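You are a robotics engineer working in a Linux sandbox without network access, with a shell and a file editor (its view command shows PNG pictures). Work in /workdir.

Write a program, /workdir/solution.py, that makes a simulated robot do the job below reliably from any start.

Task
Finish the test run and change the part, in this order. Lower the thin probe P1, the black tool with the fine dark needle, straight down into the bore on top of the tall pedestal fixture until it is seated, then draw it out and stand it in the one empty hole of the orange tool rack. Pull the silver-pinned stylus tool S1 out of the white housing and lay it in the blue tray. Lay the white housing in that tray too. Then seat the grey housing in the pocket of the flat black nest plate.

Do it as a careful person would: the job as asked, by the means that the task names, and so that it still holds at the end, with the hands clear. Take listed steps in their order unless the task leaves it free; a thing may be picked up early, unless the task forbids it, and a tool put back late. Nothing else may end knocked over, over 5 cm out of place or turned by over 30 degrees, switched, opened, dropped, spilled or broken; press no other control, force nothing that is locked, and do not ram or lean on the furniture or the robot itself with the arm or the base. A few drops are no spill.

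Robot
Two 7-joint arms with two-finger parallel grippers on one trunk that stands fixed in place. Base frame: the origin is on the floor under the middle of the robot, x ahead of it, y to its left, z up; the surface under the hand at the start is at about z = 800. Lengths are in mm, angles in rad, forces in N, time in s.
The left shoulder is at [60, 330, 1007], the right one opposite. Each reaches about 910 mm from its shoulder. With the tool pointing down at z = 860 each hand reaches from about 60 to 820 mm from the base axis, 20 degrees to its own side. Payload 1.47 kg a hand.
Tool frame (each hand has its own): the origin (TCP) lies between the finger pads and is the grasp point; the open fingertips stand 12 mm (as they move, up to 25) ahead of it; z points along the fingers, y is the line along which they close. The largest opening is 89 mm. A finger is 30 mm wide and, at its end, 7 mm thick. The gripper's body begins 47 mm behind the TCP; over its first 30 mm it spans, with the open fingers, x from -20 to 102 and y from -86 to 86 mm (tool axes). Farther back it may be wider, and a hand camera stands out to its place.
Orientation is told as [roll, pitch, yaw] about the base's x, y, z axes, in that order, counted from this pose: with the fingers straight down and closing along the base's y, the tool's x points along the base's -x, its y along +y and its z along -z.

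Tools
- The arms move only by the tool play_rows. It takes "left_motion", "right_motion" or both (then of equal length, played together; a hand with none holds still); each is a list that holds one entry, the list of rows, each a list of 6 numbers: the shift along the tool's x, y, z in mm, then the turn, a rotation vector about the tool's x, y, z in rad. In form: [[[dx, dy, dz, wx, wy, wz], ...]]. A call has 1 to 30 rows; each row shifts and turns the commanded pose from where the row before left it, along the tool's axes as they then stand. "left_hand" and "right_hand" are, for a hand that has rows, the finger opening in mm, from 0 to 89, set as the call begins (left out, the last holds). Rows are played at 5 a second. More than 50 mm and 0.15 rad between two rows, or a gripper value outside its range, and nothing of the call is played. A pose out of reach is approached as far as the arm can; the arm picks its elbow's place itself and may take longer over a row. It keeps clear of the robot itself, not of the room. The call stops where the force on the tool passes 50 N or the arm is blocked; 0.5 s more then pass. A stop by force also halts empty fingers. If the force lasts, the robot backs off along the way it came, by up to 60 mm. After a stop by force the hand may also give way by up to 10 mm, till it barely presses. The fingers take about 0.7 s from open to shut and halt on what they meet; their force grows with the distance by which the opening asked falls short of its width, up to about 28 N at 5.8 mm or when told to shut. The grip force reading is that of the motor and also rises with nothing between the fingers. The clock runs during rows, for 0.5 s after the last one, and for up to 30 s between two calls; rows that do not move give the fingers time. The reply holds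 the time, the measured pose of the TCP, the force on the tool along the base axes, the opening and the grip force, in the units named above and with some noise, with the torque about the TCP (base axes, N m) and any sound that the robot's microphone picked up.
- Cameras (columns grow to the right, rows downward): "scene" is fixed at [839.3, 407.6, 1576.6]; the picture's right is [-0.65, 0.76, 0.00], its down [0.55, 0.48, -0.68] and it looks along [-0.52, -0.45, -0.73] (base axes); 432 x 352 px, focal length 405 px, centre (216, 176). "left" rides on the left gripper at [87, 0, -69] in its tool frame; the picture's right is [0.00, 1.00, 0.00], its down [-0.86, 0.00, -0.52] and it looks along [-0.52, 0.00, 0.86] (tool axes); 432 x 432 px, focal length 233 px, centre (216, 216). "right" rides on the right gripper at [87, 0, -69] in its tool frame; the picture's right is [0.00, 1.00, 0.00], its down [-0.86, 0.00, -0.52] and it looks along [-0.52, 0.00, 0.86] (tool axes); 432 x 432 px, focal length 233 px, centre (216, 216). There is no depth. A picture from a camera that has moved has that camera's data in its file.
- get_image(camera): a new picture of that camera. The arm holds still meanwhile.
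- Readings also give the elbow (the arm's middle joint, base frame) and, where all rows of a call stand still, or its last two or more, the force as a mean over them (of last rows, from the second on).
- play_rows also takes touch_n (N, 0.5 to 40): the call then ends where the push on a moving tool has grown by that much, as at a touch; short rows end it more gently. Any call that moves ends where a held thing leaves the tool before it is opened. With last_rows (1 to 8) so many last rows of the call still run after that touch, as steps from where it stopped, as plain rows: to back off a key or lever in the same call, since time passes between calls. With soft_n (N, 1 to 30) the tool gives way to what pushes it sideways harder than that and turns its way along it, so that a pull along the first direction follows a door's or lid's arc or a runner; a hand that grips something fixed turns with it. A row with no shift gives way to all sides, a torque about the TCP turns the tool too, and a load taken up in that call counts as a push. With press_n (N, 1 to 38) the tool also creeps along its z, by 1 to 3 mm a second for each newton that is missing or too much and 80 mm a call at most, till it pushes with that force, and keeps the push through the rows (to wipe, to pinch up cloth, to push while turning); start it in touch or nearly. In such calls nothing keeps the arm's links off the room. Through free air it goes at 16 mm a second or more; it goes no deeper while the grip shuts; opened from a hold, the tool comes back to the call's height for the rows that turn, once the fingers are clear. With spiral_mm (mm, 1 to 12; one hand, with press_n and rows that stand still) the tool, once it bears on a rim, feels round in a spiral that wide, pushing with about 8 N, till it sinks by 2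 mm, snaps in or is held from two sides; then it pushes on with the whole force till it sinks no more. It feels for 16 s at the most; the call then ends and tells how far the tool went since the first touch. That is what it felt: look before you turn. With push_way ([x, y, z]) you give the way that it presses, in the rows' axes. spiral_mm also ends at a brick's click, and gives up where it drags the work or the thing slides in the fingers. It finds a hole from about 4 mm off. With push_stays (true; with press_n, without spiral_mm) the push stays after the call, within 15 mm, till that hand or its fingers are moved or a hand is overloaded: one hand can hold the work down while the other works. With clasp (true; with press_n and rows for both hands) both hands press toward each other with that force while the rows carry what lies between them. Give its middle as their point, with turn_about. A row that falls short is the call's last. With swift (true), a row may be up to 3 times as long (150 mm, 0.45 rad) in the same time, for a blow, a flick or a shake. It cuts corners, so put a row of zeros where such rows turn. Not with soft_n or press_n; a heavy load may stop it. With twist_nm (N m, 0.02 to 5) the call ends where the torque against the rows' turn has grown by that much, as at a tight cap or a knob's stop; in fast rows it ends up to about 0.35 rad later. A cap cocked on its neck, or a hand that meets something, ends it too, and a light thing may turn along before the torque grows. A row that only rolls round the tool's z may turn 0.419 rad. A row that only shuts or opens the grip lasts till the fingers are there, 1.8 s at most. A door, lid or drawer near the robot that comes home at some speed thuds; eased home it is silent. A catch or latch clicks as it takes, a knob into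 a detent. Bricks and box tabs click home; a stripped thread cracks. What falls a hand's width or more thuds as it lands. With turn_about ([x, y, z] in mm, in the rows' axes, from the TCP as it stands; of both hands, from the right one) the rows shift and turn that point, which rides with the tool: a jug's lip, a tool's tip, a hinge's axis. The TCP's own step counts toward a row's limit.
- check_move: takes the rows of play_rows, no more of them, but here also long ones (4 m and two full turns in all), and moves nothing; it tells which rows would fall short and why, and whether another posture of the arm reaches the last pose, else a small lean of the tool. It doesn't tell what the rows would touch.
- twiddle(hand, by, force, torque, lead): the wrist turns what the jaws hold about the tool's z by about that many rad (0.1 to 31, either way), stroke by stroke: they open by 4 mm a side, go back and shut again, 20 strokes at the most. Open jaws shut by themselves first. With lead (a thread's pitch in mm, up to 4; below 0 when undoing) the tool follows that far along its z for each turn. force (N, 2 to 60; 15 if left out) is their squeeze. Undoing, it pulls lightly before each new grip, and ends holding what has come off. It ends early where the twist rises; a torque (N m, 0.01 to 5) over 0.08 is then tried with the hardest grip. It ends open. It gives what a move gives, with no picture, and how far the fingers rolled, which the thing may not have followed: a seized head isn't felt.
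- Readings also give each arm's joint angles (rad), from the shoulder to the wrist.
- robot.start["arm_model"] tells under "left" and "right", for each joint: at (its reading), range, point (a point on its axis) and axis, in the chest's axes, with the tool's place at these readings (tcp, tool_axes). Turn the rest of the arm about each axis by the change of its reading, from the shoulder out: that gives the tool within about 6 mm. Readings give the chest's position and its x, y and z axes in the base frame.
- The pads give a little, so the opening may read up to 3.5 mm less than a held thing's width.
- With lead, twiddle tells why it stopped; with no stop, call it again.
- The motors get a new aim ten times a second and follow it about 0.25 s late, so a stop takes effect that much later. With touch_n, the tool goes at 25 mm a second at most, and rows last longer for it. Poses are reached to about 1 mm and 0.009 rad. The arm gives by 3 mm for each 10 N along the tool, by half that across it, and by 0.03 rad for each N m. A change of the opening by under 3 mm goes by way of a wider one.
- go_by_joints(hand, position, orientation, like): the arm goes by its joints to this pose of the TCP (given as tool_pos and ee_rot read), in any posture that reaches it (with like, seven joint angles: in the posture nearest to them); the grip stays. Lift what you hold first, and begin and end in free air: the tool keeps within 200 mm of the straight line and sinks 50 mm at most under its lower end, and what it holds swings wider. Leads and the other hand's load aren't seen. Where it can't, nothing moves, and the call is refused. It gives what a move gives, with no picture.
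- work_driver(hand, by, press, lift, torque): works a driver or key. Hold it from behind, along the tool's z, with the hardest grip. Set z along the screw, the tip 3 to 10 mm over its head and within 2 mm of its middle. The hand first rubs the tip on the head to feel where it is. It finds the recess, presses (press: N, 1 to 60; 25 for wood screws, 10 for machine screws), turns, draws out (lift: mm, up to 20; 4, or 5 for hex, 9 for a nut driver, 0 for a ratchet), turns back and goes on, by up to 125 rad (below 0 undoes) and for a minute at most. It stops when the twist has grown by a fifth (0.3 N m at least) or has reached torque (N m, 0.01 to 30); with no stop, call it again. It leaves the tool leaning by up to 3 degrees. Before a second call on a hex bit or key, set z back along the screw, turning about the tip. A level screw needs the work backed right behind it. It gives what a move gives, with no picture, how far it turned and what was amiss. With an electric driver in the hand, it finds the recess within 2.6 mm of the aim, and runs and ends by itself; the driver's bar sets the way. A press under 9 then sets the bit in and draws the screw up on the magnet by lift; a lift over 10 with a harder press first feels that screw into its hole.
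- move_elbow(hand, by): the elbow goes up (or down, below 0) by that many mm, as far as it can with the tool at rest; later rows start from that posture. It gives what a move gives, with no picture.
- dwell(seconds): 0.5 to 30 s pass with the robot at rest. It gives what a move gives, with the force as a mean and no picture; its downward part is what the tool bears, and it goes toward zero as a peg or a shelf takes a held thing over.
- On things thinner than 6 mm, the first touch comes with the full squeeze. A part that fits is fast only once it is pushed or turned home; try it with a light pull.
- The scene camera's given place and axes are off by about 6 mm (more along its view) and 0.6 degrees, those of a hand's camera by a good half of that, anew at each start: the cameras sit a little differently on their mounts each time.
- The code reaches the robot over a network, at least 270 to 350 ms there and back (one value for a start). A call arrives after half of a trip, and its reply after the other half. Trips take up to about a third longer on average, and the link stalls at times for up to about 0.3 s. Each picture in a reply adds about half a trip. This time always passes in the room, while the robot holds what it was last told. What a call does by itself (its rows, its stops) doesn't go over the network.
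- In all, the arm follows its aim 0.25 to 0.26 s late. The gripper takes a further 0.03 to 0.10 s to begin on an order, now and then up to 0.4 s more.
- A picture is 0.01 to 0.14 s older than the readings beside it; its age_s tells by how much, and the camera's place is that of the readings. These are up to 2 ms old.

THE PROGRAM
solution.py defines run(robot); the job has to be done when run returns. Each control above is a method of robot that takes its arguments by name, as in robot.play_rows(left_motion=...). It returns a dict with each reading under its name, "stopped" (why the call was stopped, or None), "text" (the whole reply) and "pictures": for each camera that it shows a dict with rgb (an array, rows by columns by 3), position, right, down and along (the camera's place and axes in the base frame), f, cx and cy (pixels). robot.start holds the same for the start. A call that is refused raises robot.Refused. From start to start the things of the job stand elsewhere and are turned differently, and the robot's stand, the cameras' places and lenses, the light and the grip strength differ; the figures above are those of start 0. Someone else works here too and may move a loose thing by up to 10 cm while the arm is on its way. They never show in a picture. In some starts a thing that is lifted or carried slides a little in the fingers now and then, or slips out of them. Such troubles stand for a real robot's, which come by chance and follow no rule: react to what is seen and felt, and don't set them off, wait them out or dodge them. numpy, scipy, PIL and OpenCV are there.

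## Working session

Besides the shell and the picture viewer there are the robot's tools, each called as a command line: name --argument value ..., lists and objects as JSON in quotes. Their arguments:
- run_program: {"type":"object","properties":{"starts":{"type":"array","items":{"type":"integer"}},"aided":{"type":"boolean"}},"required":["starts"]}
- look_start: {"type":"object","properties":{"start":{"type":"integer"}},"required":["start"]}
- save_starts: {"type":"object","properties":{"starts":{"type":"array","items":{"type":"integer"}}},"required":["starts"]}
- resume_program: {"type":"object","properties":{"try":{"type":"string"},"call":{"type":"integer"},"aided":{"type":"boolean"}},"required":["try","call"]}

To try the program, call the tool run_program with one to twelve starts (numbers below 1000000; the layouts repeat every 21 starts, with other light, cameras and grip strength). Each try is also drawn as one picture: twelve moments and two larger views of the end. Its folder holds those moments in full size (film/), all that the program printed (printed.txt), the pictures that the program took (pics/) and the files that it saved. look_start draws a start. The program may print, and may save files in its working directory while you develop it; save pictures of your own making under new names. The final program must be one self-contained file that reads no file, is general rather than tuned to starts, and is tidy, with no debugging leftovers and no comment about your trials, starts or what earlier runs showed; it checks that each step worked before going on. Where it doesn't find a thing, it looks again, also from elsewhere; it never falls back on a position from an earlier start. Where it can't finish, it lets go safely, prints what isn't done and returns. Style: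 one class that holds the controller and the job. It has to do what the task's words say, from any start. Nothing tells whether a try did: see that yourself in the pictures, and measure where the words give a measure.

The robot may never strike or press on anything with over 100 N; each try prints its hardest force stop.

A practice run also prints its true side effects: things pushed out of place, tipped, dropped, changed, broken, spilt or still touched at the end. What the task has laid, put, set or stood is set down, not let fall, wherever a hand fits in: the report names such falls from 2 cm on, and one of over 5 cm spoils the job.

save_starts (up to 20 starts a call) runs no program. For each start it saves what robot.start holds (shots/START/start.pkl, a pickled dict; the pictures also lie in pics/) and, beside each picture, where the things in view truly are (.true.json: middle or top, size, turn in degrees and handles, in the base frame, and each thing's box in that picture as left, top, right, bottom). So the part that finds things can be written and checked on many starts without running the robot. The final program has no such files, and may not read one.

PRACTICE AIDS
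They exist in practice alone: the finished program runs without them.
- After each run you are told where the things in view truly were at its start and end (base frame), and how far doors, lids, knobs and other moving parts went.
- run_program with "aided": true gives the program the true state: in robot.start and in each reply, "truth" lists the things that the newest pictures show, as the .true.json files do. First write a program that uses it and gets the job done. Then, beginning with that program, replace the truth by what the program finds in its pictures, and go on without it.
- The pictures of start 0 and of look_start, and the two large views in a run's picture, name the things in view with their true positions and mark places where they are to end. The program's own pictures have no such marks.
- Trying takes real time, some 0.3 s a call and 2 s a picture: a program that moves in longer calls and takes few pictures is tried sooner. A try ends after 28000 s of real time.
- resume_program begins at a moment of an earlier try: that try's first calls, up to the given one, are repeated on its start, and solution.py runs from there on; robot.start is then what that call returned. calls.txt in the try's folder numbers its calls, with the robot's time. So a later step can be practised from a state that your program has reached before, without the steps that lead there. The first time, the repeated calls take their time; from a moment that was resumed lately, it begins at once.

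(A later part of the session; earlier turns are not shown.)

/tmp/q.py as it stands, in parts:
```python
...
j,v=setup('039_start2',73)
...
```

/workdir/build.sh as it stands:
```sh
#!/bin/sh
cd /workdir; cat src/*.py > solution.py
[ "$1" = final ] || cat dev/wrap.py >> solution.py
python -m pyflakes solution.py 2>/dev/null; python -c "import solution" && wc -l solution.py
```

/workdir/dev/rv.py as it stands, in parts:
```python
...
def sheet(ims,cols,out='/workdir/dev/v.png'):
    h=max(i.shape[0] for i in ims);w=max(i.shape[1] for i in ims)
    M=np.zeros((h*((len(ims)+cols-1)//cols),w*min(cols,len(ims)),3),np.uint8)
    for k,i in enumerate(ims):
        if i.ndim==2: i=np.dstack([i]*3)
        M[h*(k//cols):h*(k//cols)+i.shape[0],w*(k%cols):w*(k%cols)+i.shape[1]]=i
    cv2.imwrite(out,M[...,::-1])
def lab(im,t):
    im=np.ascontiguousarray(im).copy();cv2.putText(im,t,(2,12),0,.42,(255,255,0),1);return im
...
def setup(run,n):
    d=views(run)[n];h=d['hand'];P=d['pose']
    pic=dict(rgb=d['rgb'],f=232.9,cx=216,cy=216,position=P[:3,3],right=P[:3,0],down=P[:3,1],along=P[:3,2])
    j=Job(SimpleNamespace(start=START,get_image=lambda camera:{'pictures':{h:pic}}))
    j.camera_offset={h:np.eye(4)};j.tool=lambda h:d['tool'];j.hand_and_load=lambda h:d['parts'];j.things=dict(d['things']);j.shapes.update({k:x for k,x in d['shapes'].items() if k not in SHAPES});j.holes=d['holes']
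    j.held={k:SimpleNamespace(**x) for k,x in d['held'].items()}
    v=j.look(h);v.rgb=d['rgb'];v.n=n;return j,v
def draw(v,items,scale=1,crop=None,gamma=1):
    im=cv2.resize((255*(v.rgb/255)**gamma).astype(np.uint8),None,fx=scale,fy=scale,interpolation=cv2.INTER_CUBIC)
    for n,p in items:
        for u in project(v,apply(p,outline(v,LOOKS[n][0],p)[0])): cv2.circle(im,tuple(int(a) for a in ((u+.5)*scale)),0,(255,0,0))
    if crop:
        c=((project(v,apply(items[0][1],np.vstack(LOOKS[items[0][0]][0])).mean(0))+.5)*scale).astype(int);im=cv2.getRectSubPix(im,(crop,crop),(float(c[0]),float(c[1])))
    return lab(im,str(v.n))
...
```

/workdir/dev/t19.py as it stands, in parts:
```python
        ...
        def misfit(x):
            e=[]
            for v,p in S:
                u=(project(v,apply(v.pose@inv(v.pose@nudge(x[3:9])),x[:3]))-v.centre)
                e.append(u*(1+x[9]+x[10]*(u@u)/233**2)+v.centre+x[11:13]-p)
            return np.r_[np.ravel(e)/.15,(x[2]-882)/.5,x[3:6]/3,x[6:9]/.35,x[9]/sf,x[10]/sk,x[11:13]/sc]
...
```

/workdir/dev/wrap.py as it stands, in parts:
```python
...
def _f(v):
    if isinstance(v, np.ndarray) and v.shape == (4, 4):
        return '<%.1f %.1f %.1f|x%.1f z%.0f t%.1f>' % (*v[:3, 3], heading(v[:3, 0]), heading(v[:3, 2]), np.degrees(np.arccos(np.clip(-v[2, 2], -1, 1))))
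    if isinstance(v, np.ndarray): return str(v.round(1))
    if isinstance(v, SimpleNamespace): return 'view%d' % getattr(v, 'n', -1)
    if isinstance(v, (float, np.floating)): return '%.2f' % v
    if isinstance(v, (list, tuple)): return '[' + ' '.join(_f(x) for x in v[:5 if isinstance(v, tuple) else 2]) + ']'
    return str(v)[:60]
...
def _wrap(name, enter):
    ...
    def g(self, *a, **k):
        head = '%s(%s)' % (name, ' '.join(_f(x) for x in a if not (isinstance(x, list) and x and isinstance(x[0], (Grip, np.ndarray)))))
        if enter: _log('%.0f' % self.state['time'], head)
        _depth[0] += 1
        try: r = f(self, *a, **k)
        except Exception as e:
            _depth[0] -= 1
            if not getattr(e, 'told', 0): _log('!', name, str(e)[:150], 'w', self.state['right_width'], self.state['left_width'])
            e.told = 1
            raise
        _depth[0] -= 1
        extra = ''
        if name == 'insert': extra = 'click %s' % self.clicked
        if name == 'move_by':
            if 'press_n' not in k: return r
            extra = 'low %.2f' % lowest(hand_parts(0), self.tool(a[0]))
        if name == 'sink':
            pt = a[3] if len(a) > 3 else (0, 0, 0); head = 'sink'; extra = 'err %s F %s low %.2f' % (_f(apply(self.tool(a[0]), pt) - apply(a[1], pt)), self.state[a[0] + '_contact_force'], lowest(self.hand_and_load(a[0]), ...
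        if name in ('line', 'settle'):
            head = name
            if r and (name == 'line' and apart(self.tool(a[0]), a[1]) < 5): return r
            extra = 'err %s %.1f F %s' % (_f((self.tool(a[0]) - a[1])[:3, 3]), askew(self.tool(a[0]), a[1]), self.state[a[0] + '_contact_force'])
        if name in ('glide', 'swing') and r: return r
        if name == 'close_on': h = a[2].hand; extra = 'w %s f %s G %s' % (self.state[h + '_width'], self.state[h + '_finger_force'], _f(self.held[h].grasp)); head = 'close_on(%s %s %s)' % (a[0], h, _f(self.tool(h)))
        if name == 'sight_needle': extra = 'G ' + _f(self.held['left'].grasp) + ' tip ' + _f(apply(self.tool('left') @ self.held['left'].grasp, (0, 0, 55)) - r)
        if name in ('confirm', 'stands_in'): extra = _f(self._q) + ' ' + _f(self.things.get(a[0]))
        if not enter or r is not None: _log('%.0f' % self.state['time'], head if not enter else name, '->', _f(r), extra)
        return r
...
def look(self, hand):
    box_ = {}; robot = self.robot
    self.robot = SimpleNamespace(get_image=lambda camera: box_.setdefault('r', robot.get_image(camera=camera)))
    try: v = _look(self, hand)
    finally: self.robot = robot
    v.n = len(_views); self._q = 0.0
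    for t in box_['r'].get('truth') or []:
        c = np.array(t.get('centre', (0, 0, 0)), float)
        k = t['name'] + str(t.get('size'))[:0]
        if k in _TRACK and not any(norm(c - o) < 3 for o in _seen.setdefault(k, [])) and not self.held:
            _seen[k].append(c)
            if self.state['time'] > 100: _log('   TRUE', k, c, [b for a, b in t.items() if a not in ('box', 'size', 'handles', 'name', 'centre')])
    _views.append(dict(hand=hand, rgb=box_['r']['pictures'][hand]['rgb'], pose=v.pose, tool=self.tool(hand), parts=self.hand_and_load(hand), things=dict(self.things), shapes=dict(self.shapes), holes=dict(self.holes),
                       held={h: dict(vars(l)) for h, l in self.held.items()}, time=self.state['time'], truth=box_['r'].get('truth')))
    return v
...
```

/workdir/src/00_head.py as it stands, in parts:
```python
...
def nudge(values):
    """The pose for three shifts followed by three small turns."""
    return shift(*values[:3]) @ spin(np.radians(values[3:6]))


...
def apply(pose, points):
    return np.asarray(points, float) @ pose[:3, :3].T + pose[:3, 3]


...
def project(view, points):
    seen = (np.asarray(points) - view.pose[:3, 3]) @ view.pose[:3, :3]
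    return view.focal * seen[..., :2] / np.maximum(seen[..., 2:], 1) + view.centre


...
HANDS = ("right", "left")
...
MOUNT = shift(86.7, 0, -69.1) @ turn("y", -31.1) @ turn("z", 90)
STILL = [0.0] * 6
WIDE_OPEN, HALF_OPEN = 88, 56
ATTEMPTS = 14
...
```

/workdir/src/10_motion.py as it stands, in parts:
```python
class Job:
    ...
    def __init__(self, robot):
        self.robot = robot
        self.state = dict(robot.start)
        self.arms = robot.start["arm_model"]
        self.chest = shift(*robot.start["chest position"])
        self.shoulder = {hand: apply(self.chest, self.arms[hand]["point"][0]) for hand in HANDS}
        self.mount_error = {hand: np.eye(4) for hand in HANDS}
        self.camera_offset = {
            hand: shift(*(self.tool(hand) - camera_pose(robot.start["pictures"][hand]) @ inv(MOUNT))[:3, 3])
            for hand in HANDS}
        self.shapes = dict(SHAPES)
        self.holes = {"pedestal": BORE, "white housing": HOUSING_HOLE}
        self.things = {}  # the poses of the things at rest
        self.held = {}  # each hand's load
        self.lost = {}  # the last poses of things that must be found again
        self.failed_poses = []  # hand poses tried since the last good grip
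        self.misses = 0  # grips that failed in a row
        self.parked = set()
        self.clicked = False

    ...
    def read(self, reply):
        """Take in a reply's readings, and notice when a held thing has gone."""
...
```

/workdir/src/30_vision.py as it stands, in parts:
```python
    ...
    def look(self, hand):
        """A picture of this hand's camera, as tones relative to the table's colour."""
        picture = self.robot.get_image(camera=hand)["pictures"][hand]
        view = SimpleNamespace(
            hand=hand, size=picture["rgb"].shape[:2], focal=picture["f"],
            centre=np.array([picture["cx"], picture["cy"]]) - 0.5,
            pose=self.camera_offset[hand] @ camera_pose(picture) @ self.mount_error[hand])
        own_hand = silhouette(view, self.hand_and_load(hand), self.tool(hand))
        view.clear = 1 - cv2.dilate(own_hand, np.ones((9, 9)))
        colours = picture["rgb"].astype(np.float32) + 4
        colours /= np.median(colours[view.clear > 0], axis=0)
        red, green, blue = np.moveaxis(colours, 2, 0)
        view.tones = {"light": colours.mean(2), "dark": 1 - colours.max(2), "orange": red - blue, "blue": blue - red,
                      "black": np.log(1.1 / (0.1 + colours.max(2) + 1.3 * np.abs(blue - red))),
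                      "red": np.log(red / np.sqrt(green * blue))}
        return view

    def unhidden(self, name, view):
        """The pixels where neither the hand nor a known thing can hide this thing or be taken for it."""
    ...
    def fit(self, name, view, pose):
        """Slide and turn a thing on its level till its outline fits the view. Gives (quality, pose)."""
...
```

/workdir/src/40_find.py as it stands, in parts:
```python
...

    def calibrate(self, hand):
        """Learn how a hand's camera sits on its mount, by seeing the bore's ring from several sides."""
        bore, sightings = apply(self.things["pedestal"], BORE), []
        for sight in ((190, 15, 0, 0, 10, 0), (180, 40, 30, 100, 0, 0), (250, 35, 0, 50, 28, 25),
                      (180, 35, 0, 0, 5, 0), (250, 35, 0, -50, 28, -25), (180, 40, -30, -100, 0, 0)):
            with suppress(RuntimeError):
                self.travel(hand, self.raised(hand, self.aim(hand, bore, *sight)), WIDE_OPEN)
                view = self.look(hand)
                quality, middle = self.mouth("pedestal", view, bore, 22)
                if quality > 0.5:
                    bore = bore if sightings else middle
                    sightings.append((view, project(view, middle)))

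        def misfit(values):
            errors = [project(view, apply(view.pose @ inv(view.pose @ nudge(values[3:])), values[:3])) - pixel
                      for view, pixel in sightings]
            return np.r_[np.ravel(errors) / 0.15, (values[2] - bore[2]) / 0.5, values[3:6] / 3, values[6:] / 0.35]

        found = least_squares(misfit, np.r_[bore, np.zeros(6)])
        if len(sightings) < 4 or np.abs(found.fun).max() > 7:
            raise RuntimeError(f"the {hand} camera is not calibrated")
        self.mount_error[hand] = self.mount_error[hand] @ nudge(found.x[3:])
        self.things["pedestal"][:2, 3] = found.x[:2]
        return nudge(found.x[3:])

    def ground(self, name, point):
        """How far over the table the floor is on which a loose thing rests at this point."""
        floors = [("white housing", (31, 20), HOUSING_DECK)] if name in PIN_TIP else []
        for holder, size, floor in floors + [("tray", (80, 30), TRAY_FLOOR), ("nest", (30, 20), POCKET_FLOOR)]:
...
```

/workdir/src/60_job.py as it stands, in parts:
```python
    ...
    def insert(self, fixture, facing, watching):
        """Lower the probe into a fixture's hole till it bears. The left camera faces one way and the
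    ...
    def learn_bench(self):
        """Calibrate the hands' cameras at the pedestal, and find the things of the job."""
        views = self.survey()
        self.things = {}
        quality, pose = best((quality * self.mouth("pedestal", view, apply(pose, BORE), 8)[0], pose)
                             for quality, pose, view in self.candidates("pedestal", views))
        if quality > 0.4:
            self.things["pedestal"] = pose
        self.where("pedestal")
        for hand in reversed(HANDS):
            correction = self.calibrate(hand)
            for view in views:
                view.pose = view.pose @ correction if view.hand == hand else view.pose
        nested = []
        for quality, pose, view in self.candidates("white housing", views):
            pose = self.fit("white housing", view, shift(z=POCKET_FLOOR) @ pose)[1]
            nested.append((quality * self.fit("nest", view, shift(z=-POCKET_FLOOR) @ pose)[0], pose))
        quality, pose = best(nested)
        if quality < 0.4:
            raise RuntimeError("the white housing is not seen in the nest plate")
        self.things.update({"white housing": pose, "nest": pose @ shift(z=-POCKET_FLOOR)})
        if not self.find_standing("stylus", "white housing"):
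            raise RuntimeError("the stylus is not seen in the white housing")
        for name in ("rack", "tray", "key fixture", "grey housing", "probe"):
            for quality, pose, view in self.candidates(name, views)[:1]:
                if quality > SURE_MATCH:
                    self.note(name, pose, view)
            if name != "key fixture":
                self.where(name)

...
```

```bash
cd /workdir && python - <<'E'
import sys
sys.path.insert(0,'dev'); from ed import sub
sub('''        self.mount_error = {hand: np.eye(4) for hand in HANDS}
''','''        self.mount_error = {hand: np.eye(4) for hand in HANDS}
        self.zoom = {hand: 1.0 for hand in HANDS}
''')
sub('''size=picture["rgb"].shape[:2], focal=picture["f"],''','''size=picture["rgb"].shape[:2], focal=picture["f"] * self.zoom[hand],''')
sub('''    def calibrate(self, hand):
        """Learn how a hand's camera sits on its mount, by seeing the bore's ring from several sides."""
''','''    def calibrate(self, hand, earlier_views):
        """Learn how a hand's camera sits on its mount, and its true focal length, by seeing the
        bore's ring from several sides. Its earlier views are corrected too."""
''')
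sub('''        def misfit(values):
            errors = [project(view, apply(view.pose @ inv(view.pose @ nudge(values[3:])), values[:3])) - pixel
                      for view, pixel in sightings]
            return np.r_[np.ravel(errors) / 0.15, (values[2] - bore[2]) / 0.5, values[3:6] / 3, values[6:] / 0.35]

        found = least_squares(misfit, np.r_[bore, np.zeros(6)])
        if len(sightings) < 4 or np.abs(found.fun).max() > 7:
            raise RuntimeError(f"the {hand} camera is not calibrated")
        self.mount_error[hand] = self.mount_error[hand] @ nudge(found.x[3:])
        self.things["pedestal"][:2, 3] = found.x[:2]
        return nudge(found.x[3:])
''','''        def misfit(values):
            point, error, zoom = values[:3], nudge(values[3:9]), 1 + values[9] / 100
            misses = [project(SimpleNamespace(pose=view.pose @ error, focal=view.focal * zoom, centre=view.centre),
                              point) - pixel for view, pixel in sightings]
            return np.r_[np.ravel(misses) / 0.15, (point[2] - bore[2]) / 0.5, values[3:] / CAMERA_SPREAD]

        found = least_squares(misfit, np.r_[bore, np.zeros(7)])
        if len(sightings) < 4 or np.abs(found.fun).max() > 7:
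            raise RuntimeError(f"the {hand} camera is not calibrated")
        error, zoom = nudge(found.x[3:9]), 1 + found.x[9] / 100
        self.mount_error[hand], self.zoom[hand] = self.mount_error[hand] @ error, self.zoom[hand] * zoom
        self.things["pedestal"][:2, 3] = found.x[:2]
        for view in earlier_views:
            view.pose, view.focal = view.pose @ error, view.focal * zoom
''')
sub('''            correction = self.calibrate(hand)
            for view in views:
                view.pose = view.pose @ correction if view.hand == hand else view.pose
''','''            self.calibrate(hand, [view for view in views if view.hand == hand])
''')
sub('''STILL = [0.0] * 6
''','''CAMERA_SPREAD = (3, 3, 3, 0.35, 0.35, 0.35, 2)  # how far its place, axes and focal length (%) tend to be off
STILL = [0.0] * 6
''')
s=open('dev/wrap.py').read()
s=s.replace("pose=v.pose, tool=","pose=v.pose, f=v.focal, tool=")
s=s.replace("        if name == 'insert': extra","        if name == 'calibrate': head = 'calibrate ' + a[0]; extra = '%s zoom %.3f' % (_f(self.mount_error[a[0]][:3, 3]), self.zoom[a[0]])\n        if name == 'insert': extra")
open('dev/wrap.py','w').write(s)
s=open('dev/rv.py').read()
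s=s.replace("f=232.9,","f=d.get('f',232.9),")
open('dev/rv.py','w').write(s)
E
./build.sh; awk 'length>120' src/*.py
```

```text
1375 solution.py
```

run_program --starts '[112,113,101,109,200,201,202,203]'

```text
start 112: the program ran to its end; ended at 546 s after 308 calls; force stops 0; side effects: none; picture: runs/041_start112/film.png
truly, at the start (base frame, mm): thin probe tool middle [597.0, -33.0, 810.0], turned -164.0 degrees; pedestal fixture bore top [647.0, 41.0, 850.0], turned -90.0 degrees; left tool rack hole top [400.0, 204.0, 804.0], turned -90.0 degrees; stylus tool middle [689.0, -144.0, 843.0], turned -84.0 degrees; blue parts tray top [400.0, -230.0, 803.0], turned -90.0 degrees; reader housing middle [684.0, -127.0, 814.0], turned -90.0 degrees; reader housing middle [219.0, 82.0, 807.0], turned 8.0 degrees; nest plate pocket top [684.0, -127.0, 807.0], turned -90.0 degrees; thick probe tool middle [400.0, 149.0, 837.0], turned -90.0 degrees; stylus tool middle [400.0, 96.0, 838.0], turned -90.0 degrees; tool rack middle [400.0, 150.0, 820.0], turned -90.0 degrees; parts tray middle [400.0, -230.0, 807.0], turned -90.0 degrees; key tool middle [700.0, 244.0, 850.0], turned -90.0 degrees; pedestal fixture middle [647.0, 41.0, 841.0], turned -90.0 degrees; rotary fixture middle [700.0, 234.0, 820.0], turned -90.0 degrees; nest plate middle [684.0, -127.0, 805.0], turned -90.0 degrees
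truly, at the end (base frame, mm): thin probe tool middle [399.0, 204.0, 837.0], turned -46.0 degrees; pedestal fixture bore top [647.0, 42.0, 850.0], turned -90.0 degrees; left tool rack hole top [400.0, 204.0, 804.0], turned -90.0 degrees; stylus tool middle [403.0, -268.0, 814.0], turned 175.0 degrees; blue parts tray top [400.0, -230.0, 803.0], turned -90.0 degrees; reader housing middle [400.0, -192.0, 811.0], turned -90.0 degrees; reader housing middle [684.0, -128.0, 814.0], turned 90.0 degrees; nest plate pocket top [684.0, -128.0, 807.0], turned -90.0 degrees; memory card middle [268.0, -640.0, 820.0], turned -90.0 degrees; parts tray middle [400.0, -230.0, 807.0], turned -90.0 degrees; memory card middle [240.0, -640.0, 820.0], turned -90.0 degrees; memory card middle [212.0, -640.0, 820.0], turned -90.0 degrees; card stand middle [240.0, -640.0, 807.0], turned -90.0 degrees; thick probe tool middle [400.0, 149.0, 837.0], turned -90.0 degrees; hex peg middle [410.0, 715.0, 834.0], turned -90.0 degrees; check weight middle [260.0, 710.0, 835.0], turned -90.0 degrees
truly, parts that move: slotted core turns from 0 (shut) to 90 (open) degrees: 0 at the start, 0 to 0 on the way, 0 at the end; scale power key slides from 0 (shut) to 1 (open) mm: -0 at the start, -0 to -0 on the way, -0 at the end
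While seating probe P1 in the pedestal's bore: the probe is not in the right hand
The job is done.

start 113: the program ran to its end; ended at 777 s after 432 calls; force stops 0; side effects: none; picture: runs/041_start113/film.png
truly, at the start (base frame, mm): thin probe tool middle [597.0, 67.0, 810.0], turned -164.0 degrees; pedestal fixture bore top [647.0, 141.0, 850.0], turned -90.0 degrees; left tool rack hole top [400.0, 304.0, 804.0], turned -90.0 degrees; stylus tool middle [689.0, -44.0, 843.0], turned -84.0 degrees; blue parts tray top [400.0, -130.0, 803.0], turned -90.0 degrees; reader housing middle [684.0, -28.0, 814.0], turned -90.0 degrees; reader housing middle [421.0, 61.0, 807.0], turned -154.0 degrees; nest plate pocket top [684.0, -28.0, 807.0], turned -90.0 degrees; stylus tool middle [400.0, 196.0, 838.0], turned -90.0 degrees; thick probe tool middle [400.0, 249.0, 837.0], turned -90.0 degrees; tool rack middle [400.0, 250.0, 820.0], turned -90.0 degrees; parts tray middle [400.0, -130.0, 807.0], turned -90.0 degrees; pedestal fixture middle [647.0, 141.0, 841.0], turned -90.0 degrees; key tool middle [700.0, 344.0, 850.0], turned -90.0 degrees; rotary fixture middle [700.0, 334.0, 820.0], turned -90.0 degrees; nest plate middle [684.0, -28.0, 805.0], turned -90.0 degrees
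truly, at the end (base frame, mm): thin probe tool middle [400.0, 304.0, 837.0], turned -45.0 degrees; pedestal fixture bore top [647.0, 141.0, 850.0], turned -90.0 degrees; left tool rack hole top [400.0, 304.0, 804.0], turned -90.0 degrees; stylus tool middle [400.0, -174.0, 814.0], turned 180.0 degrees; blue parts tray top [400.0, -130.0, 803.0], turned -90.0 degrees; reader housing middle [401.0, -93.0, 811.0], turned -90.0 degrees; reader housing middle [684.0, -28.0, 814.0], turned -90.0 degrees; nest plate pocket top [684.0, -28.0, 807.0], turned -90.0 degrees; memory card middle [268.0, -540.0, 820.0], turned -90.0 degrees; thick probe tool middle [400.0, 249.0, 837.0], turned -90.0 degrees; memory card middle [240.0, -540.0, 820.0], turned -90.0 degrees; memory card middle [212.0, -540.0, 820.0], turned -90.0 degrees; card stand middle [240.0, -540.0, 807.0], turned -90.0 degrees; tool rack middle [400.0, 250.0, 820.0], turned -90.0 degrees; stylus tool middle [400.0, 196.0, 838.0], turned -90.0 degrees; first block dowel pin middle [290.0, -650.0, 825.0], slid to 0.0 (shut 0.0, open 12.0)
truly, parts that move: slotted core turns from 0 (shut) to 90 (open) degrees: 0 at the start, 0 to 0 on the way, 0 at the end; scale power key slides from 0 (shut) to 1 (open) mm: -0 at the start, -0 to -0 on the way, -0 at the end; first block dowel pin slides from 0 (shut) to 12 (open) mm: 0 at the start, 0 to 0 on the way, 0 at the end
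While seating probe P1 in the pedestal's bore: the probe slipped out of the fingers
While seating probe P1 in the pedestal's bore: the probe slipped out of the fingers
While seating probe P1 in the pedestal's bore: the probe slipped out of the fingers
While standing P1 in the rack: the probe slipped out of the fingers
The job is done.

start 101: the program ran to its end; ended at 608 s after 345 calls; force stops 0; side effects: none; picture: runs/041_start101/film.png
truly, at the start (base frame, mm): thin probe tool middle [597.0, 17.0, 810.0], turned -164.0 degrees; pedestal fixture bore top [647.0, 91.0, 850.0], turned -90.0 degrees; left tool rack hole top [400.0, 254.0, 804.0], turned -90.0 degrees; stylus tool middle [689.0, -94.0, 843.0], turned -84.0 degrees; blue parts tray top [400.0, -180.0, 803.0], turned -90.0 degrees; reader housing middle [684.0, -77.0, 814.0], turned -90.0 degrees; reader housing middle [207.0, 109.0, 807.0], turned -129.0 degrees; nest plate pocket top [684.0, -77.0, 807.0], turned -90.0 degrees; thick probe tool middle [400.0, 199.0, 837.0], turned -90.0 degrees; stylus tool middle [400.0, 146.0, 838.0], turned -90.0 degrees; parts tray middle [400.0, -180.0, 807.0], turned -90.0 degrees; tool rack middle [400.0, 200.0, 820.0], turned -90.0 degrees; nest plate middle [684.0, -77.0, 805.0], turned -90.0 degrees; pedestal fixture middle [647.0, 91.0, 841.0], turned -90.0 degrees; key tool middle [700.0, 294.0, 850.0], turned -90.0 degrees
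truly, at the end (base frame, mm): thin probe tool middle [399.0, 254.0, 837.0], turned -45.0 degrees; pedestal fixture bore top [647.0, 91.0, 850.0], turned -90.0 degrees; left tool rack hole top [400.0, 254.0, 804.0], turned -90.0 degrees; stylus tool middle [400.0, -224.0, 814.0], turned 180.0 degrees; blue parts tray top [400.0, -180.0, 803.0], turned -90.0 degrees; reader housing middle [400.0, -143.0, 811.0], turned -90.0 degrees; reader housing middle [683.0, -84.0, 814.0], turned -89.0 degrees; nest plate pocket top [684.0, -83.0, 807.0], turned -89.0 degrees; memory card middle [268.0, -590.0, 820.0], turned -90.0 degrees; memory card middle [240.0, -590.0, 820.0], turned -90.0 degrees; thick probe tool middle [400.0, 199.0, 837.0], turned -90.0 degrees; memory card middle [212.0, -590.0, 820.0], turned -90.0 degrees; card stand middle [240.0, -590.0, 807.0], turned -90.0 degrees; tool rack middle [400.0, 200.0, 820.0], turned -90.0 degrees; stylus tool middle [400.0, 146.0, 838.0], turned -90.0 degrees; first block dowel pin middle [290.0, -700.0, 825.0], slid to 0.0 (shut 0.0, open 12.0)
truly, parts that move: slotted core turns from 0 (shut) to 90 (open) degrees: 0 at the start, 0 to 0 on the way, 0 at the end; first block dowel pin slides from 0 (shut) to 12 (open) mm: 0 at the start, 0 to 0 on the way, 0 at the end
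While laying the white housing in the tray: the white housing slipped out of the fingers
While seating the grey housing in the nest plate: the grey housing slipped out of the fingers
The job is done.

start 109: the program ran to its end; ended at 489 s after 275 calls; force stops 0; side effects: none; picture: runs/041_start109/film.png
truly, at the start (base frame, mm): thin probe tool middle [597.0, -33.0, 810.0], turned -164.0 degrees; pedestal fixture bore top [647.0, 41.0, 850.0], turned -90.0 degrees; left tool rack hole top [400.0, 204.0, 804.0], turned -90.0 degrees; stylus tool middle [689.0, -144.0, 843.0], turned -84.0 degrees; blue parts tray top [400.0, -230.0, 803.0], turned -90.0 degrees; reader housing middle [684.0, -128.0, 814.0], turned -90.0 degrees; reader housing middle [261.0, 45.0, 807.0], turned -135.0 degrees; nest plate pocket top [684.0, -128.0, 807.0], turned -90.0 degrees; parts tray middle [400.0, -230.0, 807.0], turned -90.0 degrees; stylus tool middle [400.0, 96.0, 838.0], turned -90.0 degrees; thick probe tool middle [400.0, 149.0, 837.0], turned -90.0 degrees; tool rack middle [400.0, 150.0, 820.0], turned -90.0 degrees; nest plate middle [684.0, -128.0, 805.0], turned -90.0 degrees; pedestal fixture middle [647.0, 41.0, 841.0], turned -90.0 degrees
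truly, at the end (base frame, mm): thin probe tool middle [400.0, 205.0, 837.0], turned -45.0 degrees; pedestal fixture bore top [647.0, 41.0, 850.0], turned -90.0 degrees; left tool rack hole top [400.0, 204.0, 804.0], turned -90.0 degrees; stylus tool middle [400.0, -273.0, 814.0], turned -178.0 degrees; blue parts tray top [400.0, -230.0, 803.0], turned -90.0 degrees; reader housing middle [401.0, -193.0, 811.0], turned -91.0 degrees; reader housing middle [684.0, -127.0, 814.0], turned -90.0 degrees; nest plate pocket top [684.0, -128.0, 807.0], turned -90.0 degrees; memory card middle [268.0, -640.0, 820.0], turned -90.0 degrees; parts tray middle [400.0, -230.0, 807.0], turned -90.0 degrees; memory card middle [240.0, -640.0, 820.0], turned -90.0 degrees; memory card middle [212.0, -640.0, 820.0], turned -90.0 degrees; card stand middle [240.0, -640.0, 807.0], turned -90.0 degrees; thick probe tool middle [400.0, 149.0, 837.0], turned -90.0 degrees; hex peg middle [410.0, 715.0, 834.0], turned -90.0 degrees; check weight middle [260.0, 710.0, 835.0], turned -90.0 degrees
truly, parts that move: slotted core turns from 0 (shut) to 90 (open) degrees: 0 at the start, 0 to 0 on the way, 0 at the end
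The job is done.

start 200: the program ran to its end; ended at 489 s after 282 calls; force stops 0; side effects: none; picture: runs/041_start200/film.png
truly, at the start (base frame, mm): thin probe tool middle [597.0, -33.0, 810.0], turned -164.0 degrees; pedestal fixture bore top [647.0, 41.0, 850.0], turned -90.0 degrees; left tool rack hole top [400.0, 204.0, 804.0], turned -90.0 degrees; stylus tool middle [689.0, -144.0, 843.0], turned -84.0 degrees; blue parts tray top [400.0, -230.0, 803.0], turned -90.0 degrees; reader housing middle [684.0, -127.0, 814.0], turned -90.0 degrees; reader housing middle [286.0, 35.0, 807.0], turned -115.0 degrees; nest plate pocket top [684.0, -127.0, 807.0], turned -90.0 degrees; stylus tool middle [400.0, 96.0, 838.0], turned -90.0 degrees; thick probe tool middle [400.0, 149.0, 837.0], turned -90.0 degrees; tool rack middle [400.0, 150.0, 820.0], turned -90.0 degrees; parts tray middle [400.0, -230.0, 807.0], turned -90.0 degrees; pedestal fixture middle [647.0, 41.0, 841.0], turned -90.0 degrees; key tool middle [700.0, 244.0, 850.0], turned -90.0 degrees
truly, at the end (base frame, mm): thin probe tool middle [401.0, 204.0, 837.0], turned -45.0 degrees; pedestal fixture bore top [646.0, 41.0, 850.0], turned -90.0 degrees; left tool rack hole top [400.0, 204.0, 804.0], turned -90.0 degrees; stylus tool middle [400.0, -273.0, 814.0], turned -180.0 degrees; blue parts tray top [400.0, -230.0, 803.0], turned -90.0 degrees; reader housing middle [400.0, -192.0, 811.0], turned -90.0 degrees; reader housing middle [680.0, -128.0, 814.0], turned -90.0 degrees; nest plate pocket top [681.0, -128.0, 807.0], turned -90.0 degrees; memory card middle [268.0, -640.0, 820.0], turned -90.0 degrees; parts tray middle [400.0, -230.0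, 807.0], turned -90.0 degrees; memory card middle [240.0, -640.0, 820.0], turned -90.0 degrees; memory card middle [212.0, -640.0, 820.0], turned -90.0 degrees; card stand middle [240.0, -640.0, 807.0], turned -90.0 degrees; thick probe tool middle [400.0, 149.0, 837.0], turned -90.0 degrees; hex peg middle [410.0, 715.0, 834.0], turned -90.0 degrees; check weight middle [260.0, 710.0, 835.0], turned -90.0 degrees
truly, parts that move: slotted core turns from 0 (shut) to 90 (open) degrees: 0 at the start, 0 to 0 on the way, 0 at the end
The job is done.

start 201: the program ran to its end; ended at 487 s after 284 calls; force stops 0; side effects: none; picture: runs/041_start201/film.png
truly, at the start (base frame, mm): thin probe tool middle [597.0, -33.0, 810.0], turned -164.0 degrees; pedestal fixture bore top [647.0, 41.0, 850.0], turned -90.0 degrees; left tool rack hole top [400.0, 204.0, 804.0], turned -90.0 degrees; stylus tool middle [689.0, -144.0, 843.0], turned -84.0 degrees; blue parts tray top [400.0, -230.0, 803.0], turned -90.0 degrees; reader housing middle [684.0, -127.0, 814.0], turned -90.0 degrees; reader housing middle [274.0, 26.0, 807.0], turned 15.0 degrees; nest plate pocket top [684.0, -127.0, 807.0], turned -90.0 degrees; stylus tool middle [400.0, 96.0, 838.0], turned -90.0 degrees; thick probe tool middle [400.0, 149.0, 837.0], turned -90.0 degrees; tool rack middle [400.0, 150.0, 820.0], turned -90.0 degrees; parts tray middle [400.0, -230.0, 807.0], turned -90.0 degrees; pedestal fixture middle [647.0, 41.0, 841.0], turned -90.0 degrees
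truly, at the end (base frame, mm): thin probe tool middle [400.0, 202.0, 837.0], turned -45.0 degrees; pedestal fixture bore top [647.0, 41.0, 850.0], turned -90.0 degrees; left tool rack hole top [400.0, 203.0, 804.0], turned -90.0 degrees; stylus tool middle [400.0, -270.0, 814.0], turned -179.0 degrees; blue parts tray top [400.0, -230.0, 803.0], turned -90.0 degrees; reader housing middle [400.0, -193.0, 811.0], turned -90.0 degrees; reader housing middle [684.0, -128.0, 814.0], turned 90.0 degrees; nest plate pocket top [684.0, -127.0, 807.0], turned -90.0 degrees; memory card middle [268.0, -640.0, 820.0], turned -90.0 degrees; parts tray middle [400.0, -230.0, 807.0], turned -90.0 degrees; memory card middle [240.0, -640.0, 820.0], turned -90.0 degrees; memory card middle [212.0, -640.0, 820.0], turned -90.0 degrees; card stand middle [240.0, -640.0, 807.0], turned -90.0 degrees; thick probe tool middle [400.0, 148.0, 837.0], turned -90.0 degrees; hex peg middle [410.0, 715.0, 834.0], turned -90.0 degrees; check weight middle [260.0, 710.0, 835.0], turned -90.0 degrees
truly, parts that move: slotted core turns from 0 (shut) to 90 (open) degrees: 0 at the start, 0 to 0 on the way, 0 at the end
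The job is done.

start 202: the program ran to its end; ended at 493 s after 280 calls; force stops 0; side effects: none; picture: runs/041_start202/film.png
truly, at the start (base frame, mm): thin probe tool middle [597.0, 67.0, 810.0], turned -164.0 degrees; pedestal fixture bore top [647.0, 141.0, 850.0], turned -90.0 degrees; left tool rack hole top [400.0, 304.0, 804.0], turned -90.0 degrees; stylus tool middle [689.0, -44.0, 843.0], turned -84.0 degrees; blue parts tray top [400.0, -130.0, 803.0], turned -90.0 degrees; reader housing middle [684.0, -28.0, 814.0], turned -90.0 degrees; reader housing middle [374.0, 101.0, 807.0], turned -33.0 degrees; nest plate pocket top [684.0, -28.0, 807.0], turned -90.0 degrees; thick probe tool middle [400.0, 249.0, 837.0], turned -90.0 degrees; stylus tool middle [400.0, 196.0, 838.0], turned -90.0 degrees; tool rack middle [400.0, 250.0, 820.0], turned -90.0 degrees; parts tray middle [400.0, -130.0, 807.0], turned -90.0 degrees; pedestal fixture middle [647.0, 141.0, 841.0], turned -90.0 degrees; key tool middle [700.0, 344.0, 850.0], turned -90.0 degrees; nest plate middle [684.0, -28.0, 805.0], turned -90.0 degrees; rotary fixture middle [700.0, 334.0, 820.0], turned -90.0 degrees
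truly, at the end (base frame, mm): thin probe tool middle [400.0, 304.0, 837.0], turned -45.0 degrees; pedestal fixture bore top [646.0, 142.0, 850.0], turned -90.0 degrees; left tool rack hole top [400.0, 304.0, 804.0], turned -90.0 degrees; stylus tool middle [400.0, -172.0, 814.0], turned 180.0 degrees; blue parts tray top [400.0, -130.0, 803.0], turned -90.0 degrees; reader housing middle [401.0, -92.0, 811.0], turned -90.0 degrees; reader housing middle [683.0, -28.0, 814.0], turned -90.0 degrees; nest plate pocket top [684.0, -28.0, 807.0], turned -90.0 degrees; thick probe tool middle [400.0, 249.0, 837.0], turned -90.0 degrees; memory card middle [268.0, -540.0, 820.0], turned -90.0 degrees; memory card middle [240.0, -540.0, 820.0], turned -90.0 degrees; memory card middle [212.0, -540.0, 820.0], turned -90.0 degrees; card stand middle [240.0, -540.0, 807.0], turned -90.0 degrees; tool rack middle [400.0, 250.0, 820.0], turned -90.0 degrees; stylus tool middle [400.0, 196.0, 838.0], turned -90.0 degrees; first block dowel pin middle [290.0, -650.0, 825.0], slid to 0.0 (shut 0.0, open 12.0)
truly, parts that move: slotted core turns from 0 (shut) to 90 (open) degrees: 0 at the start, 0 to 0 on the way, 0 at the end; first block dowel pin slides from 0 (shut) to 12 (open) mm: 0 at the start, 0 to 0 on the way, 0 at the end
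The job is done.

start 203: the program ran to its end; ended at 497 s after 285 calls; force stops 0; side effects: none; picture: runs/041_start203/film.png
truly, at the start (base frame, mm): thin probe tool middle [597.0, -33.0, 810.0], turned -164.0 degrees; pedestal fixture bore top [647.0, 41.0, 850.0], turned -90.0 degrees; left tool rack hole top [400.0, 204.0, 804.0], turned -90.0 degrees; stylus tool middle [689.0, -144.0, 843.0], turned -84.0 degrees; blue parts tray top [400.0, -230.0, 803.0], turned -90.0 degrees; reader housing middle [684.0, -127.0, 814.0], turned -90.0 degrees; reader housing middle [233.0, 85.0, 807.0], turned -70.0 degrees; nest plate pocket top [684.0, -127.0, 807.0], turned -90.0 degrees; stylus tool middle [400.0, 96.0, 838.0], turned -90.0 degrees; thick probe tool middle [400.0, 149.0, 837.0], turned -90.0 degrees; tool rack middle [400.0, 150.0, 820.0], turned -90.0 degrees; parts tray middle [400.0, -230.0, 807.0], turned -90.0 degrees; pedestal fixture middle [647.0, 41.0, 841.0], turned -90.0 degrees; key tool middle [700.0, 244.0, 850.0], turned -90.0 degrees; rotary fixture middle [700.0, 234.0, 820.0], turned -90.0 degrees
truly, at the end (base frame, mm): thin probe tool middle [401.0, 203.0, 837.0], turned -45.0 degrees; pedestal fixture bore top [646.0, 41.0, 850.0], turned -90.0 degrees; left tool rack hole top [400.0, 204.0, 804.0], turned -90.0 degrees; stylus tool middle [400.0, -187.0, 814.0], turned 0.0 degrees; blue parts tray top [400.0, -230.0, 803.0], turned -90.0 degrees; reader housing middle [401.0, -267.0, 811.0], turned -90.0 degrees; reader housing middle [685.0, -127.0, 814.0], turned -90.0 degrees; nest plate pocket top [684.0, -127.0, 807.0], turned -90.0 degrees; memory card middle [268.0, -640.0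, 820.0], turned -90.0 degrees; parts tray middle [400.0, -230.0, 807.0], turned -90.0 degrees; memory card middle [240.0, -640.0, 820.0], turned -90.0 degrees; memory card middle [212.0, -640.0, 820.0], turned -90.0 degrees; card stand middle [240.0, -640.0, 807.0], turned -90.0 degrees; thick probe tool middle [400.0, 149.0, 837.0], turned -90.0 degrees; tool rack middle [400.0, 150.0, 820.0], turned -90.0 degrees; stylus tool middle [400.0, 96.0, 838.0], turned -90.0 degrees
truly, parts that move: slotted core turns from 0 (shut) to 90 (open) degrees: 0 at the start, 0 to 0 on the way, 0 at the end
The job is done.
```

```bash
cd /workdir; for r in runs/041_*; do echo == $r; grep -h "calibrate" $r/out.txt | sed 's/^ *//' | cut -c1-100; grep -h "confirm(\|stands_in(" $r/out.txt | sed -E 's/^ *[0-9]+ //; s/ view[0-9]+//; s/<.*//; s/confirm//; s/ -> True//' | tr '\n' ' '; echo; done
```

```text
== runs/041_start101
66 calibrate left -> None [ 0.7 -0.6 -3.1] zoom 0.975
109 calibrate right -> None [ 0.3 -1.7 -2. ] zoom 0.970
stands_in(stylus white housing) 0.97  (probe) 0.86  (pedestal) 0.74  (rack) 0.79  stands_in(probe rack) 0.96  (stylus) 0.98  (tray) 0.85  (stylus) 0.79  (tray) 0.96  (white housing) 0.99  (nest) 1.00  (white housing) 1.00  (white housing) 0.98  (tray) 0.89  (white housing) 1.00  (tray) 1.00  (stylus) 0.81  (tray) 0.94  (grey housing) 0.97  (grey housing) 1.00  (grey housing) 0.97  (nest) -> False 0.70  (grey housing) 0.98  (grey housing) 0.95  
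== runs/041_start109
66 calibrate left -> None [-2.4 -0.3 -3. ] zoom 0.972
106 calibrate right -> None [-3.5  1.   1. ] zoom 1.003
stands_in(stylus white housing) 1.00  (probe) 0.86  (pedestal) 0.65  (rack) 0.72  stands_in(probe rack) 0.99  (stylus) 0.98  (tray) 0.85  (stylus) 0.81  (tray) 0.96  (white housing) 0.98  (tray) 0.89  (white housing) 1.00  (tray) 1.00  (stylus) 0.81  (tray) 0.95  (grey housing) 0.96  (nest) 0.85  (grey housing) 0.97  (grey housing) 0.97  
== runs/041_start112
65 calibrate left -> None [-0.6 -0.3 -1.3] zoom 0.988
106 calibrate right -> None [ 0.5 -3.6 -3.3] zoom 0.968
stands_in(stylus white housing) 0.98  (probe) 0.90  (probe) -> False 0.00  (nest) 0.83  (stylus) 0.89  (probe) 0.86  (pedestal) 0.76  (rack) 0.74  stands_in(probe rack) 0.99  (stylus) 0.82  (stylus) 0.80  (tray) 0.82  (stylus) 0.86  (tray) 0.94  (white housing) 0.99  (tray) 0.94  (white housing) 1.00  (tray) 1.00  (stylus) 0.81  (tray) 0.89  (grey housing) 0.98  (nest) 0.91  (grey housing) 0.95  (grey housing) 0.98  
== runs/041_start113
66 calibrate left -> None [ 1.9 -3.6 -0.4] zoom 0.999
108 calibrate right -> None [-1.3 -0.3  2.3] zoom 1.015
stands_in(stylus white housing) 0.97  (probe) 0.86  (nest) -> False 0.81  (stylus) 0.82  (probe) 0.79  (probe) 0.88  (nest) -> False 0.81  (stylus) 0.90  (probe) 0.85  (nest) 0.83  (stylus) 0.89  (probe) 0.87  (pedestal) 0.80  (rack) 0.81  stands_in(probe rack) 0.99  (stylus) 0.98  (tray) 0.83  (stylus) 0.85  (tray) 0.94  (white housing) 0.98  (tray) 0.89  (white housing) 1.00  (tray) 1.00  (stylus) 0.82  (tray) 0.93  (grey housing) 0.96  (nest) 0.94  (grey housing) 0.95  (grey housing) 0.95  
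== runs/041_start200
64 calibrate left -> None [ 1.6 -2.3 -0.1] zoom 0.999
104 calibrate right -> None [-1.8  0.6 -0.6] zoom 0.998
stands_in(stylus white housing) 0.97  (probe) 0.89  (pedestal) 0.67  (rack) 0.76  stands_in(probe rack) 0.99  (stylus) 0.98  (tray) 0.78  (stylus) 0.80  (tray) 0.92  (white housing) 1.00  (tray) 0.73  (white housing) 1.00  (tray) 1.00  (stylus) 0.80  (tray) 0.86  (grey housing) 0.98  (nest) 0.95  (grey housing) 0.99  (grey housing) 0.98  
== runs/041_start201
63 calibrate left -> None [0.1 1.2 2.5] zoom 1.025
102 calibrate right -> None [ 0.6 -1.   3.4] zoom 1.025
stands_in(stylus white housing) 1.00  (probe) 0.91  (pedestal) 0.60  (rack) 0.70  stands_in(probe rack) 0.97  (stylus) 0.96  (tray) 0.74  (stylus) 0.81  (tray) 0.97  (white housing) 0.99  (tray) -> False 0.59  (stylus) 0.92  (white housing) 1.00  (tray) 1.00  (stylus) 0.81  (tray) 0.96  (grey housing) 0.97  (nest) 0.99  (grey housing) 0.98  (grey housing) 0.97  
== runs/041_start202
64 calibrate left -> None [ 0.4 -0.  -2.4] zoom 0.980
106 calibrate right -> None [-0.9 -0.6  0.2] zoom 0.998
stands_in(stylus white housing) 0.97  (probe) 0.88  (pedestal) 0.79  (rack) 0.73  stands_in(probe rack) 0.97  (stylus) 0.98  (tray) 0.85  (stylus) 0.82  (tray) 0.94  (white housing) 0.98  (tray) 0.91  (white housing) 1.00  (tray) 1.00  (stylus) 0.83  (tray) 0.88  (grey housing) 0.97  (nest) 0.91  (grey housing) 0.97  (grey housing) 0.96  
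== runs/041_start203
64 calibrate left -> None [ 0.  -2.3 -1.2] zoom 0.993
103 calibrate right -> None [-0.5  1.7 -0.4] zoom 0.996
stands_in(stylus white housing) 0.97  (probe) 0.89  (pedestal) 0.69  (rack) 0.80  stands_in(probe rack) 0.99  (stylus) 0.98  (tray) 0.87  (stylus) 0.90  (tray) 0.98  (white housing) 1.00  (tray) -> False 0.71  (stylus) -> False 0.82  (white housing) 1.00  (tray) 1.00  (stylus) 0.79  (tray) 0.79  (grey housing) 0.98  (nest) 0.97  (grey housing) 0.98  (grey housing) 0.98  
```

```bash
cd /workdir && for s in 200 101; do echo == $s; grep -A60 "seat_grey_housing" runs/041_start$s/out.txt | grep -v "settle -> True" | sed 's/^ *//' | cut -c1-170 | tail -32; done
```

```text
== 200
404 seat_grey_housing()
404 pick(grey housing)
412 confirm(grey housing view36) -> True 0.98 <285.7 35.0 800.0|x64.6 z0 t180.0>
421 sink -> True err [-0.3  0.8  1.8] F [-0.6, 0.3, -0.8] low 809.47
424 close_on(grey housing right <283.5 36.3 826.0|x-25.2 z-26 t8.0>) -> None w 62.1 f 27.6 G <-1.1 0.0 26.1|x-90.0 z0 t8.0>
426 pick -> right 
426 put(right nest)
433 confirm(nest view37) -> True 0.95 <684.3 -127.9 800.0|x90.1 z0 t180.0>
444 line -> False err [ 0.8 -0.1  3.3] 0.3 F [0.3, 0.5, 0.5]
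444 sink -> False err [0.6 0.3 2. ] F [0.3, 0.5, 0.5] low 808.95
448 press_home()
451 swing(right <717.5 -117.1 922.2|x-162.1 z18 t14.0>) -> False 
458 confirm(grey housing view38) -> True 0.99 <684.4 -127.9 807.0|x90.5 z-180 t180.0>
474 line -> False err [0.3 0.4 2.5] 0.1 F [-0.4, -0.2, 1.6]
474 sink -> False err [0.5 0.7 1.8] F [-0.4, -0.2, 1.6] low 820.64
475 move_by(right [-0.1  0.  -0. ] 1.20) -> True low 820.64
477 move_by(right [-5. -0.  0.] 1.20) -> True low 819.74
480 confirm(grey housing view39) -> True 0.98 <679.5 -128.3 807.0|x90.4 z-180 t180.0>
## The job is done.
real 398 cpu 23 views 40
== 101
## While seating the grey housing in the nest plate: the grey housing slipped out of the fingers
474 find(grey housing)
484 candidates(grey housing [view41]) -> [[1.00 <316.7 72.1 800.0|x54.9 z0 t180.0> view41]] 
488 candidates(grey housing [view42]) -> [[0.99 <316.7 70.9 800.0|x55.1 z0 t180.0> view42]] 
492 confirm(grey housing view43) -> True 1.00 <316.8 70.9 800.0|x55.1 z0 t180.0>
492 seat_grey_housing()
492 pick(grey housing)
501 confirm(grey housing view44) -> True 0.97 <316.6 70.9 800.0|x55.1 z0 t180.0>
510 sink -> True err [ 0.4 -1.1  3.1] F [-0.2, -0.6, 0.9] low 810.75
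518 close_on(grey housing right <314.6 72.3 827.0|x-34.8 z-34 t8.0>) -> None w 62.0 f 27.4 G <-1.3 0.0 27.1|x-90.0 z-0 t8.0>
520 pick -> right 
520 put(right nest)
526 confirm(nest view45) -> False 0.70 <683.8 -83.1 800.0|x90.8 z0 t180.0>
526 find(nest)
532 candidates(nest [view46]) -> [[1.00 <685.5 -81.5 800.0|x90.8 z0 t180.0> view46] [0.57 <398.9 -122.6 803.5|x2.9 z0 t180.0> view46]] 
536 candidates(nest [view47]) -> [[0.85 <684.3 -80.8 800.0|x90.9 z0 t180.0> view47]] 
553 line -> False err [-0.1  0.4  4.9] 0.3 F [-0.1, -1.2, 0.1]
553 sink -> False err [0.1 0.7 5.3] F [-0.1, -1.2, 0.1] low 812.05
556 press_home()
559 swing(right <716.7 -67.8 922.0|x-158.2 z22 t14.0>) -> False 
566 confirm(grey housing view48) -> True 0.98 <685.8 -79.3 807.0|x90.1 z1 t180.0>
583 line -> False err [-0.   0.4  4.4] 0.0 F [-0.8, 0.1, 0.4]
583 sink -> False err [0.2 0.1 2. ] F [-0.8, 0.1, 0.4] low 820.76
585 move_by(right [-1.5 -1.5 -0. ] 1.20) -> True low 820.65
587 move_by(right [-5.  -0.1  0. ] 1.20) -> True low 820.66
589 move_by(right [10.   0.2 -0. ] 1.20) -> True low 820.79
591 move_by(right [-5.  -0.1  0. ] 1.20) -> True low 820.89
593 move_by(right [-0.1  5.   0. ] 1.20) -> True low 820.90
596 move_by(right [  0.2 -10.   -0. ] 1.20) -> True low 819.69
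599 confirm(grey housing view49) -> True 0.95 <683.2 -83.2 807.0|x90.4 z1 t180.0>
## The job is done.
real 471 cpu 28 views 50
```

```bash
cd /workdir && grep -h "confirm(tray" runs/041_start20[013]/out.txt | sed 's/^ *//' | cut -c1-100; cat > dev/t20.py <<'E'
from rv import *
import re
ims=[]
for run in ['041_start200','041_start201','041_start203','041_start202']:
    L=[int(n) for n in re.findall(r'confirm\(tray view(\d+)',open(f'/workdir/runs/{run}/out.txt').read())]
    for n in (L[0],L[2]):
        j,v=setup(run,n); q,p=j.fit('tray',v,j.things['tray'])
        im=draw(v,[('tray',p)]); c=j.unhidden('tray',v); im[c==0]=(im[c==0]*.6+np.array([0,60,0])).astype(np.uint8)
        ims.append(lab(im,'     %s %.2f'%(run,q)))
sheet(ims,4)
E
cd dev && python t20.py
```

```text
317 confirm(tray view30) -> True 0.78 <400.2 -229.4 800.0|x90.0 z0 t180.0>
342 confirm(tray view31) -> True 0.92 <399.7 -230.3 800.0|x90.3 z0 t180.0>
373 confirm(tray view33) -> True 0.73 <401.2 -229.5 800.0|x90.1 z0 t180.0>
398 confirm(tray view34) -> True 1.00 <399.9 -230.1 800.0|x89.8 z0 t180.0>
404 confirm(tray view35) -> True 0.86 <399.8 -230.5 800.0|x90.2 z0 t180.0>
308 confirm(tray view30) -> True 0.74 <400.5 -228.5 800.0|x90.0 z0 t180.0>
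333 confirm(tray view31) -> True 0.97 <400.1 -229.8 800.0|x90.1 z0 t180.0>
361 confirm(tray view33) -> False 0.59 <400.1 -229.8 800.0|x90.1 z0 t180.0>
400 confirm(tray view36) -> True 1.00 <399.8 -229.4 800.0|x89.8 z0 t180.0>
406 confirm(tray view37) -> True 0.96 <399.9 -229.8 800.0|x90.1 z0 t180.0>
308 confirm(tray view30) -> True 0.87 <399.9 -230.8 800.0|x89.8 z0 t180.0>
331 confirm(tray view31) -> True 0.98 <398.9 -230.2 800.0|x89.8 z0 t180.0>
367 confirm(tray view33) -> False 0.71 <398.9 -230.2 800.0|x89.8 z0 t180.0>
408 confirm(tray view36) -> True 1.00 <400.4 -230.5 800.0|x90.1 z0 t180.0>
414 confirm(tray view37) -> True 0.79 <399.6 -229.2 800.0|x89.5 z0 t180.0>
```

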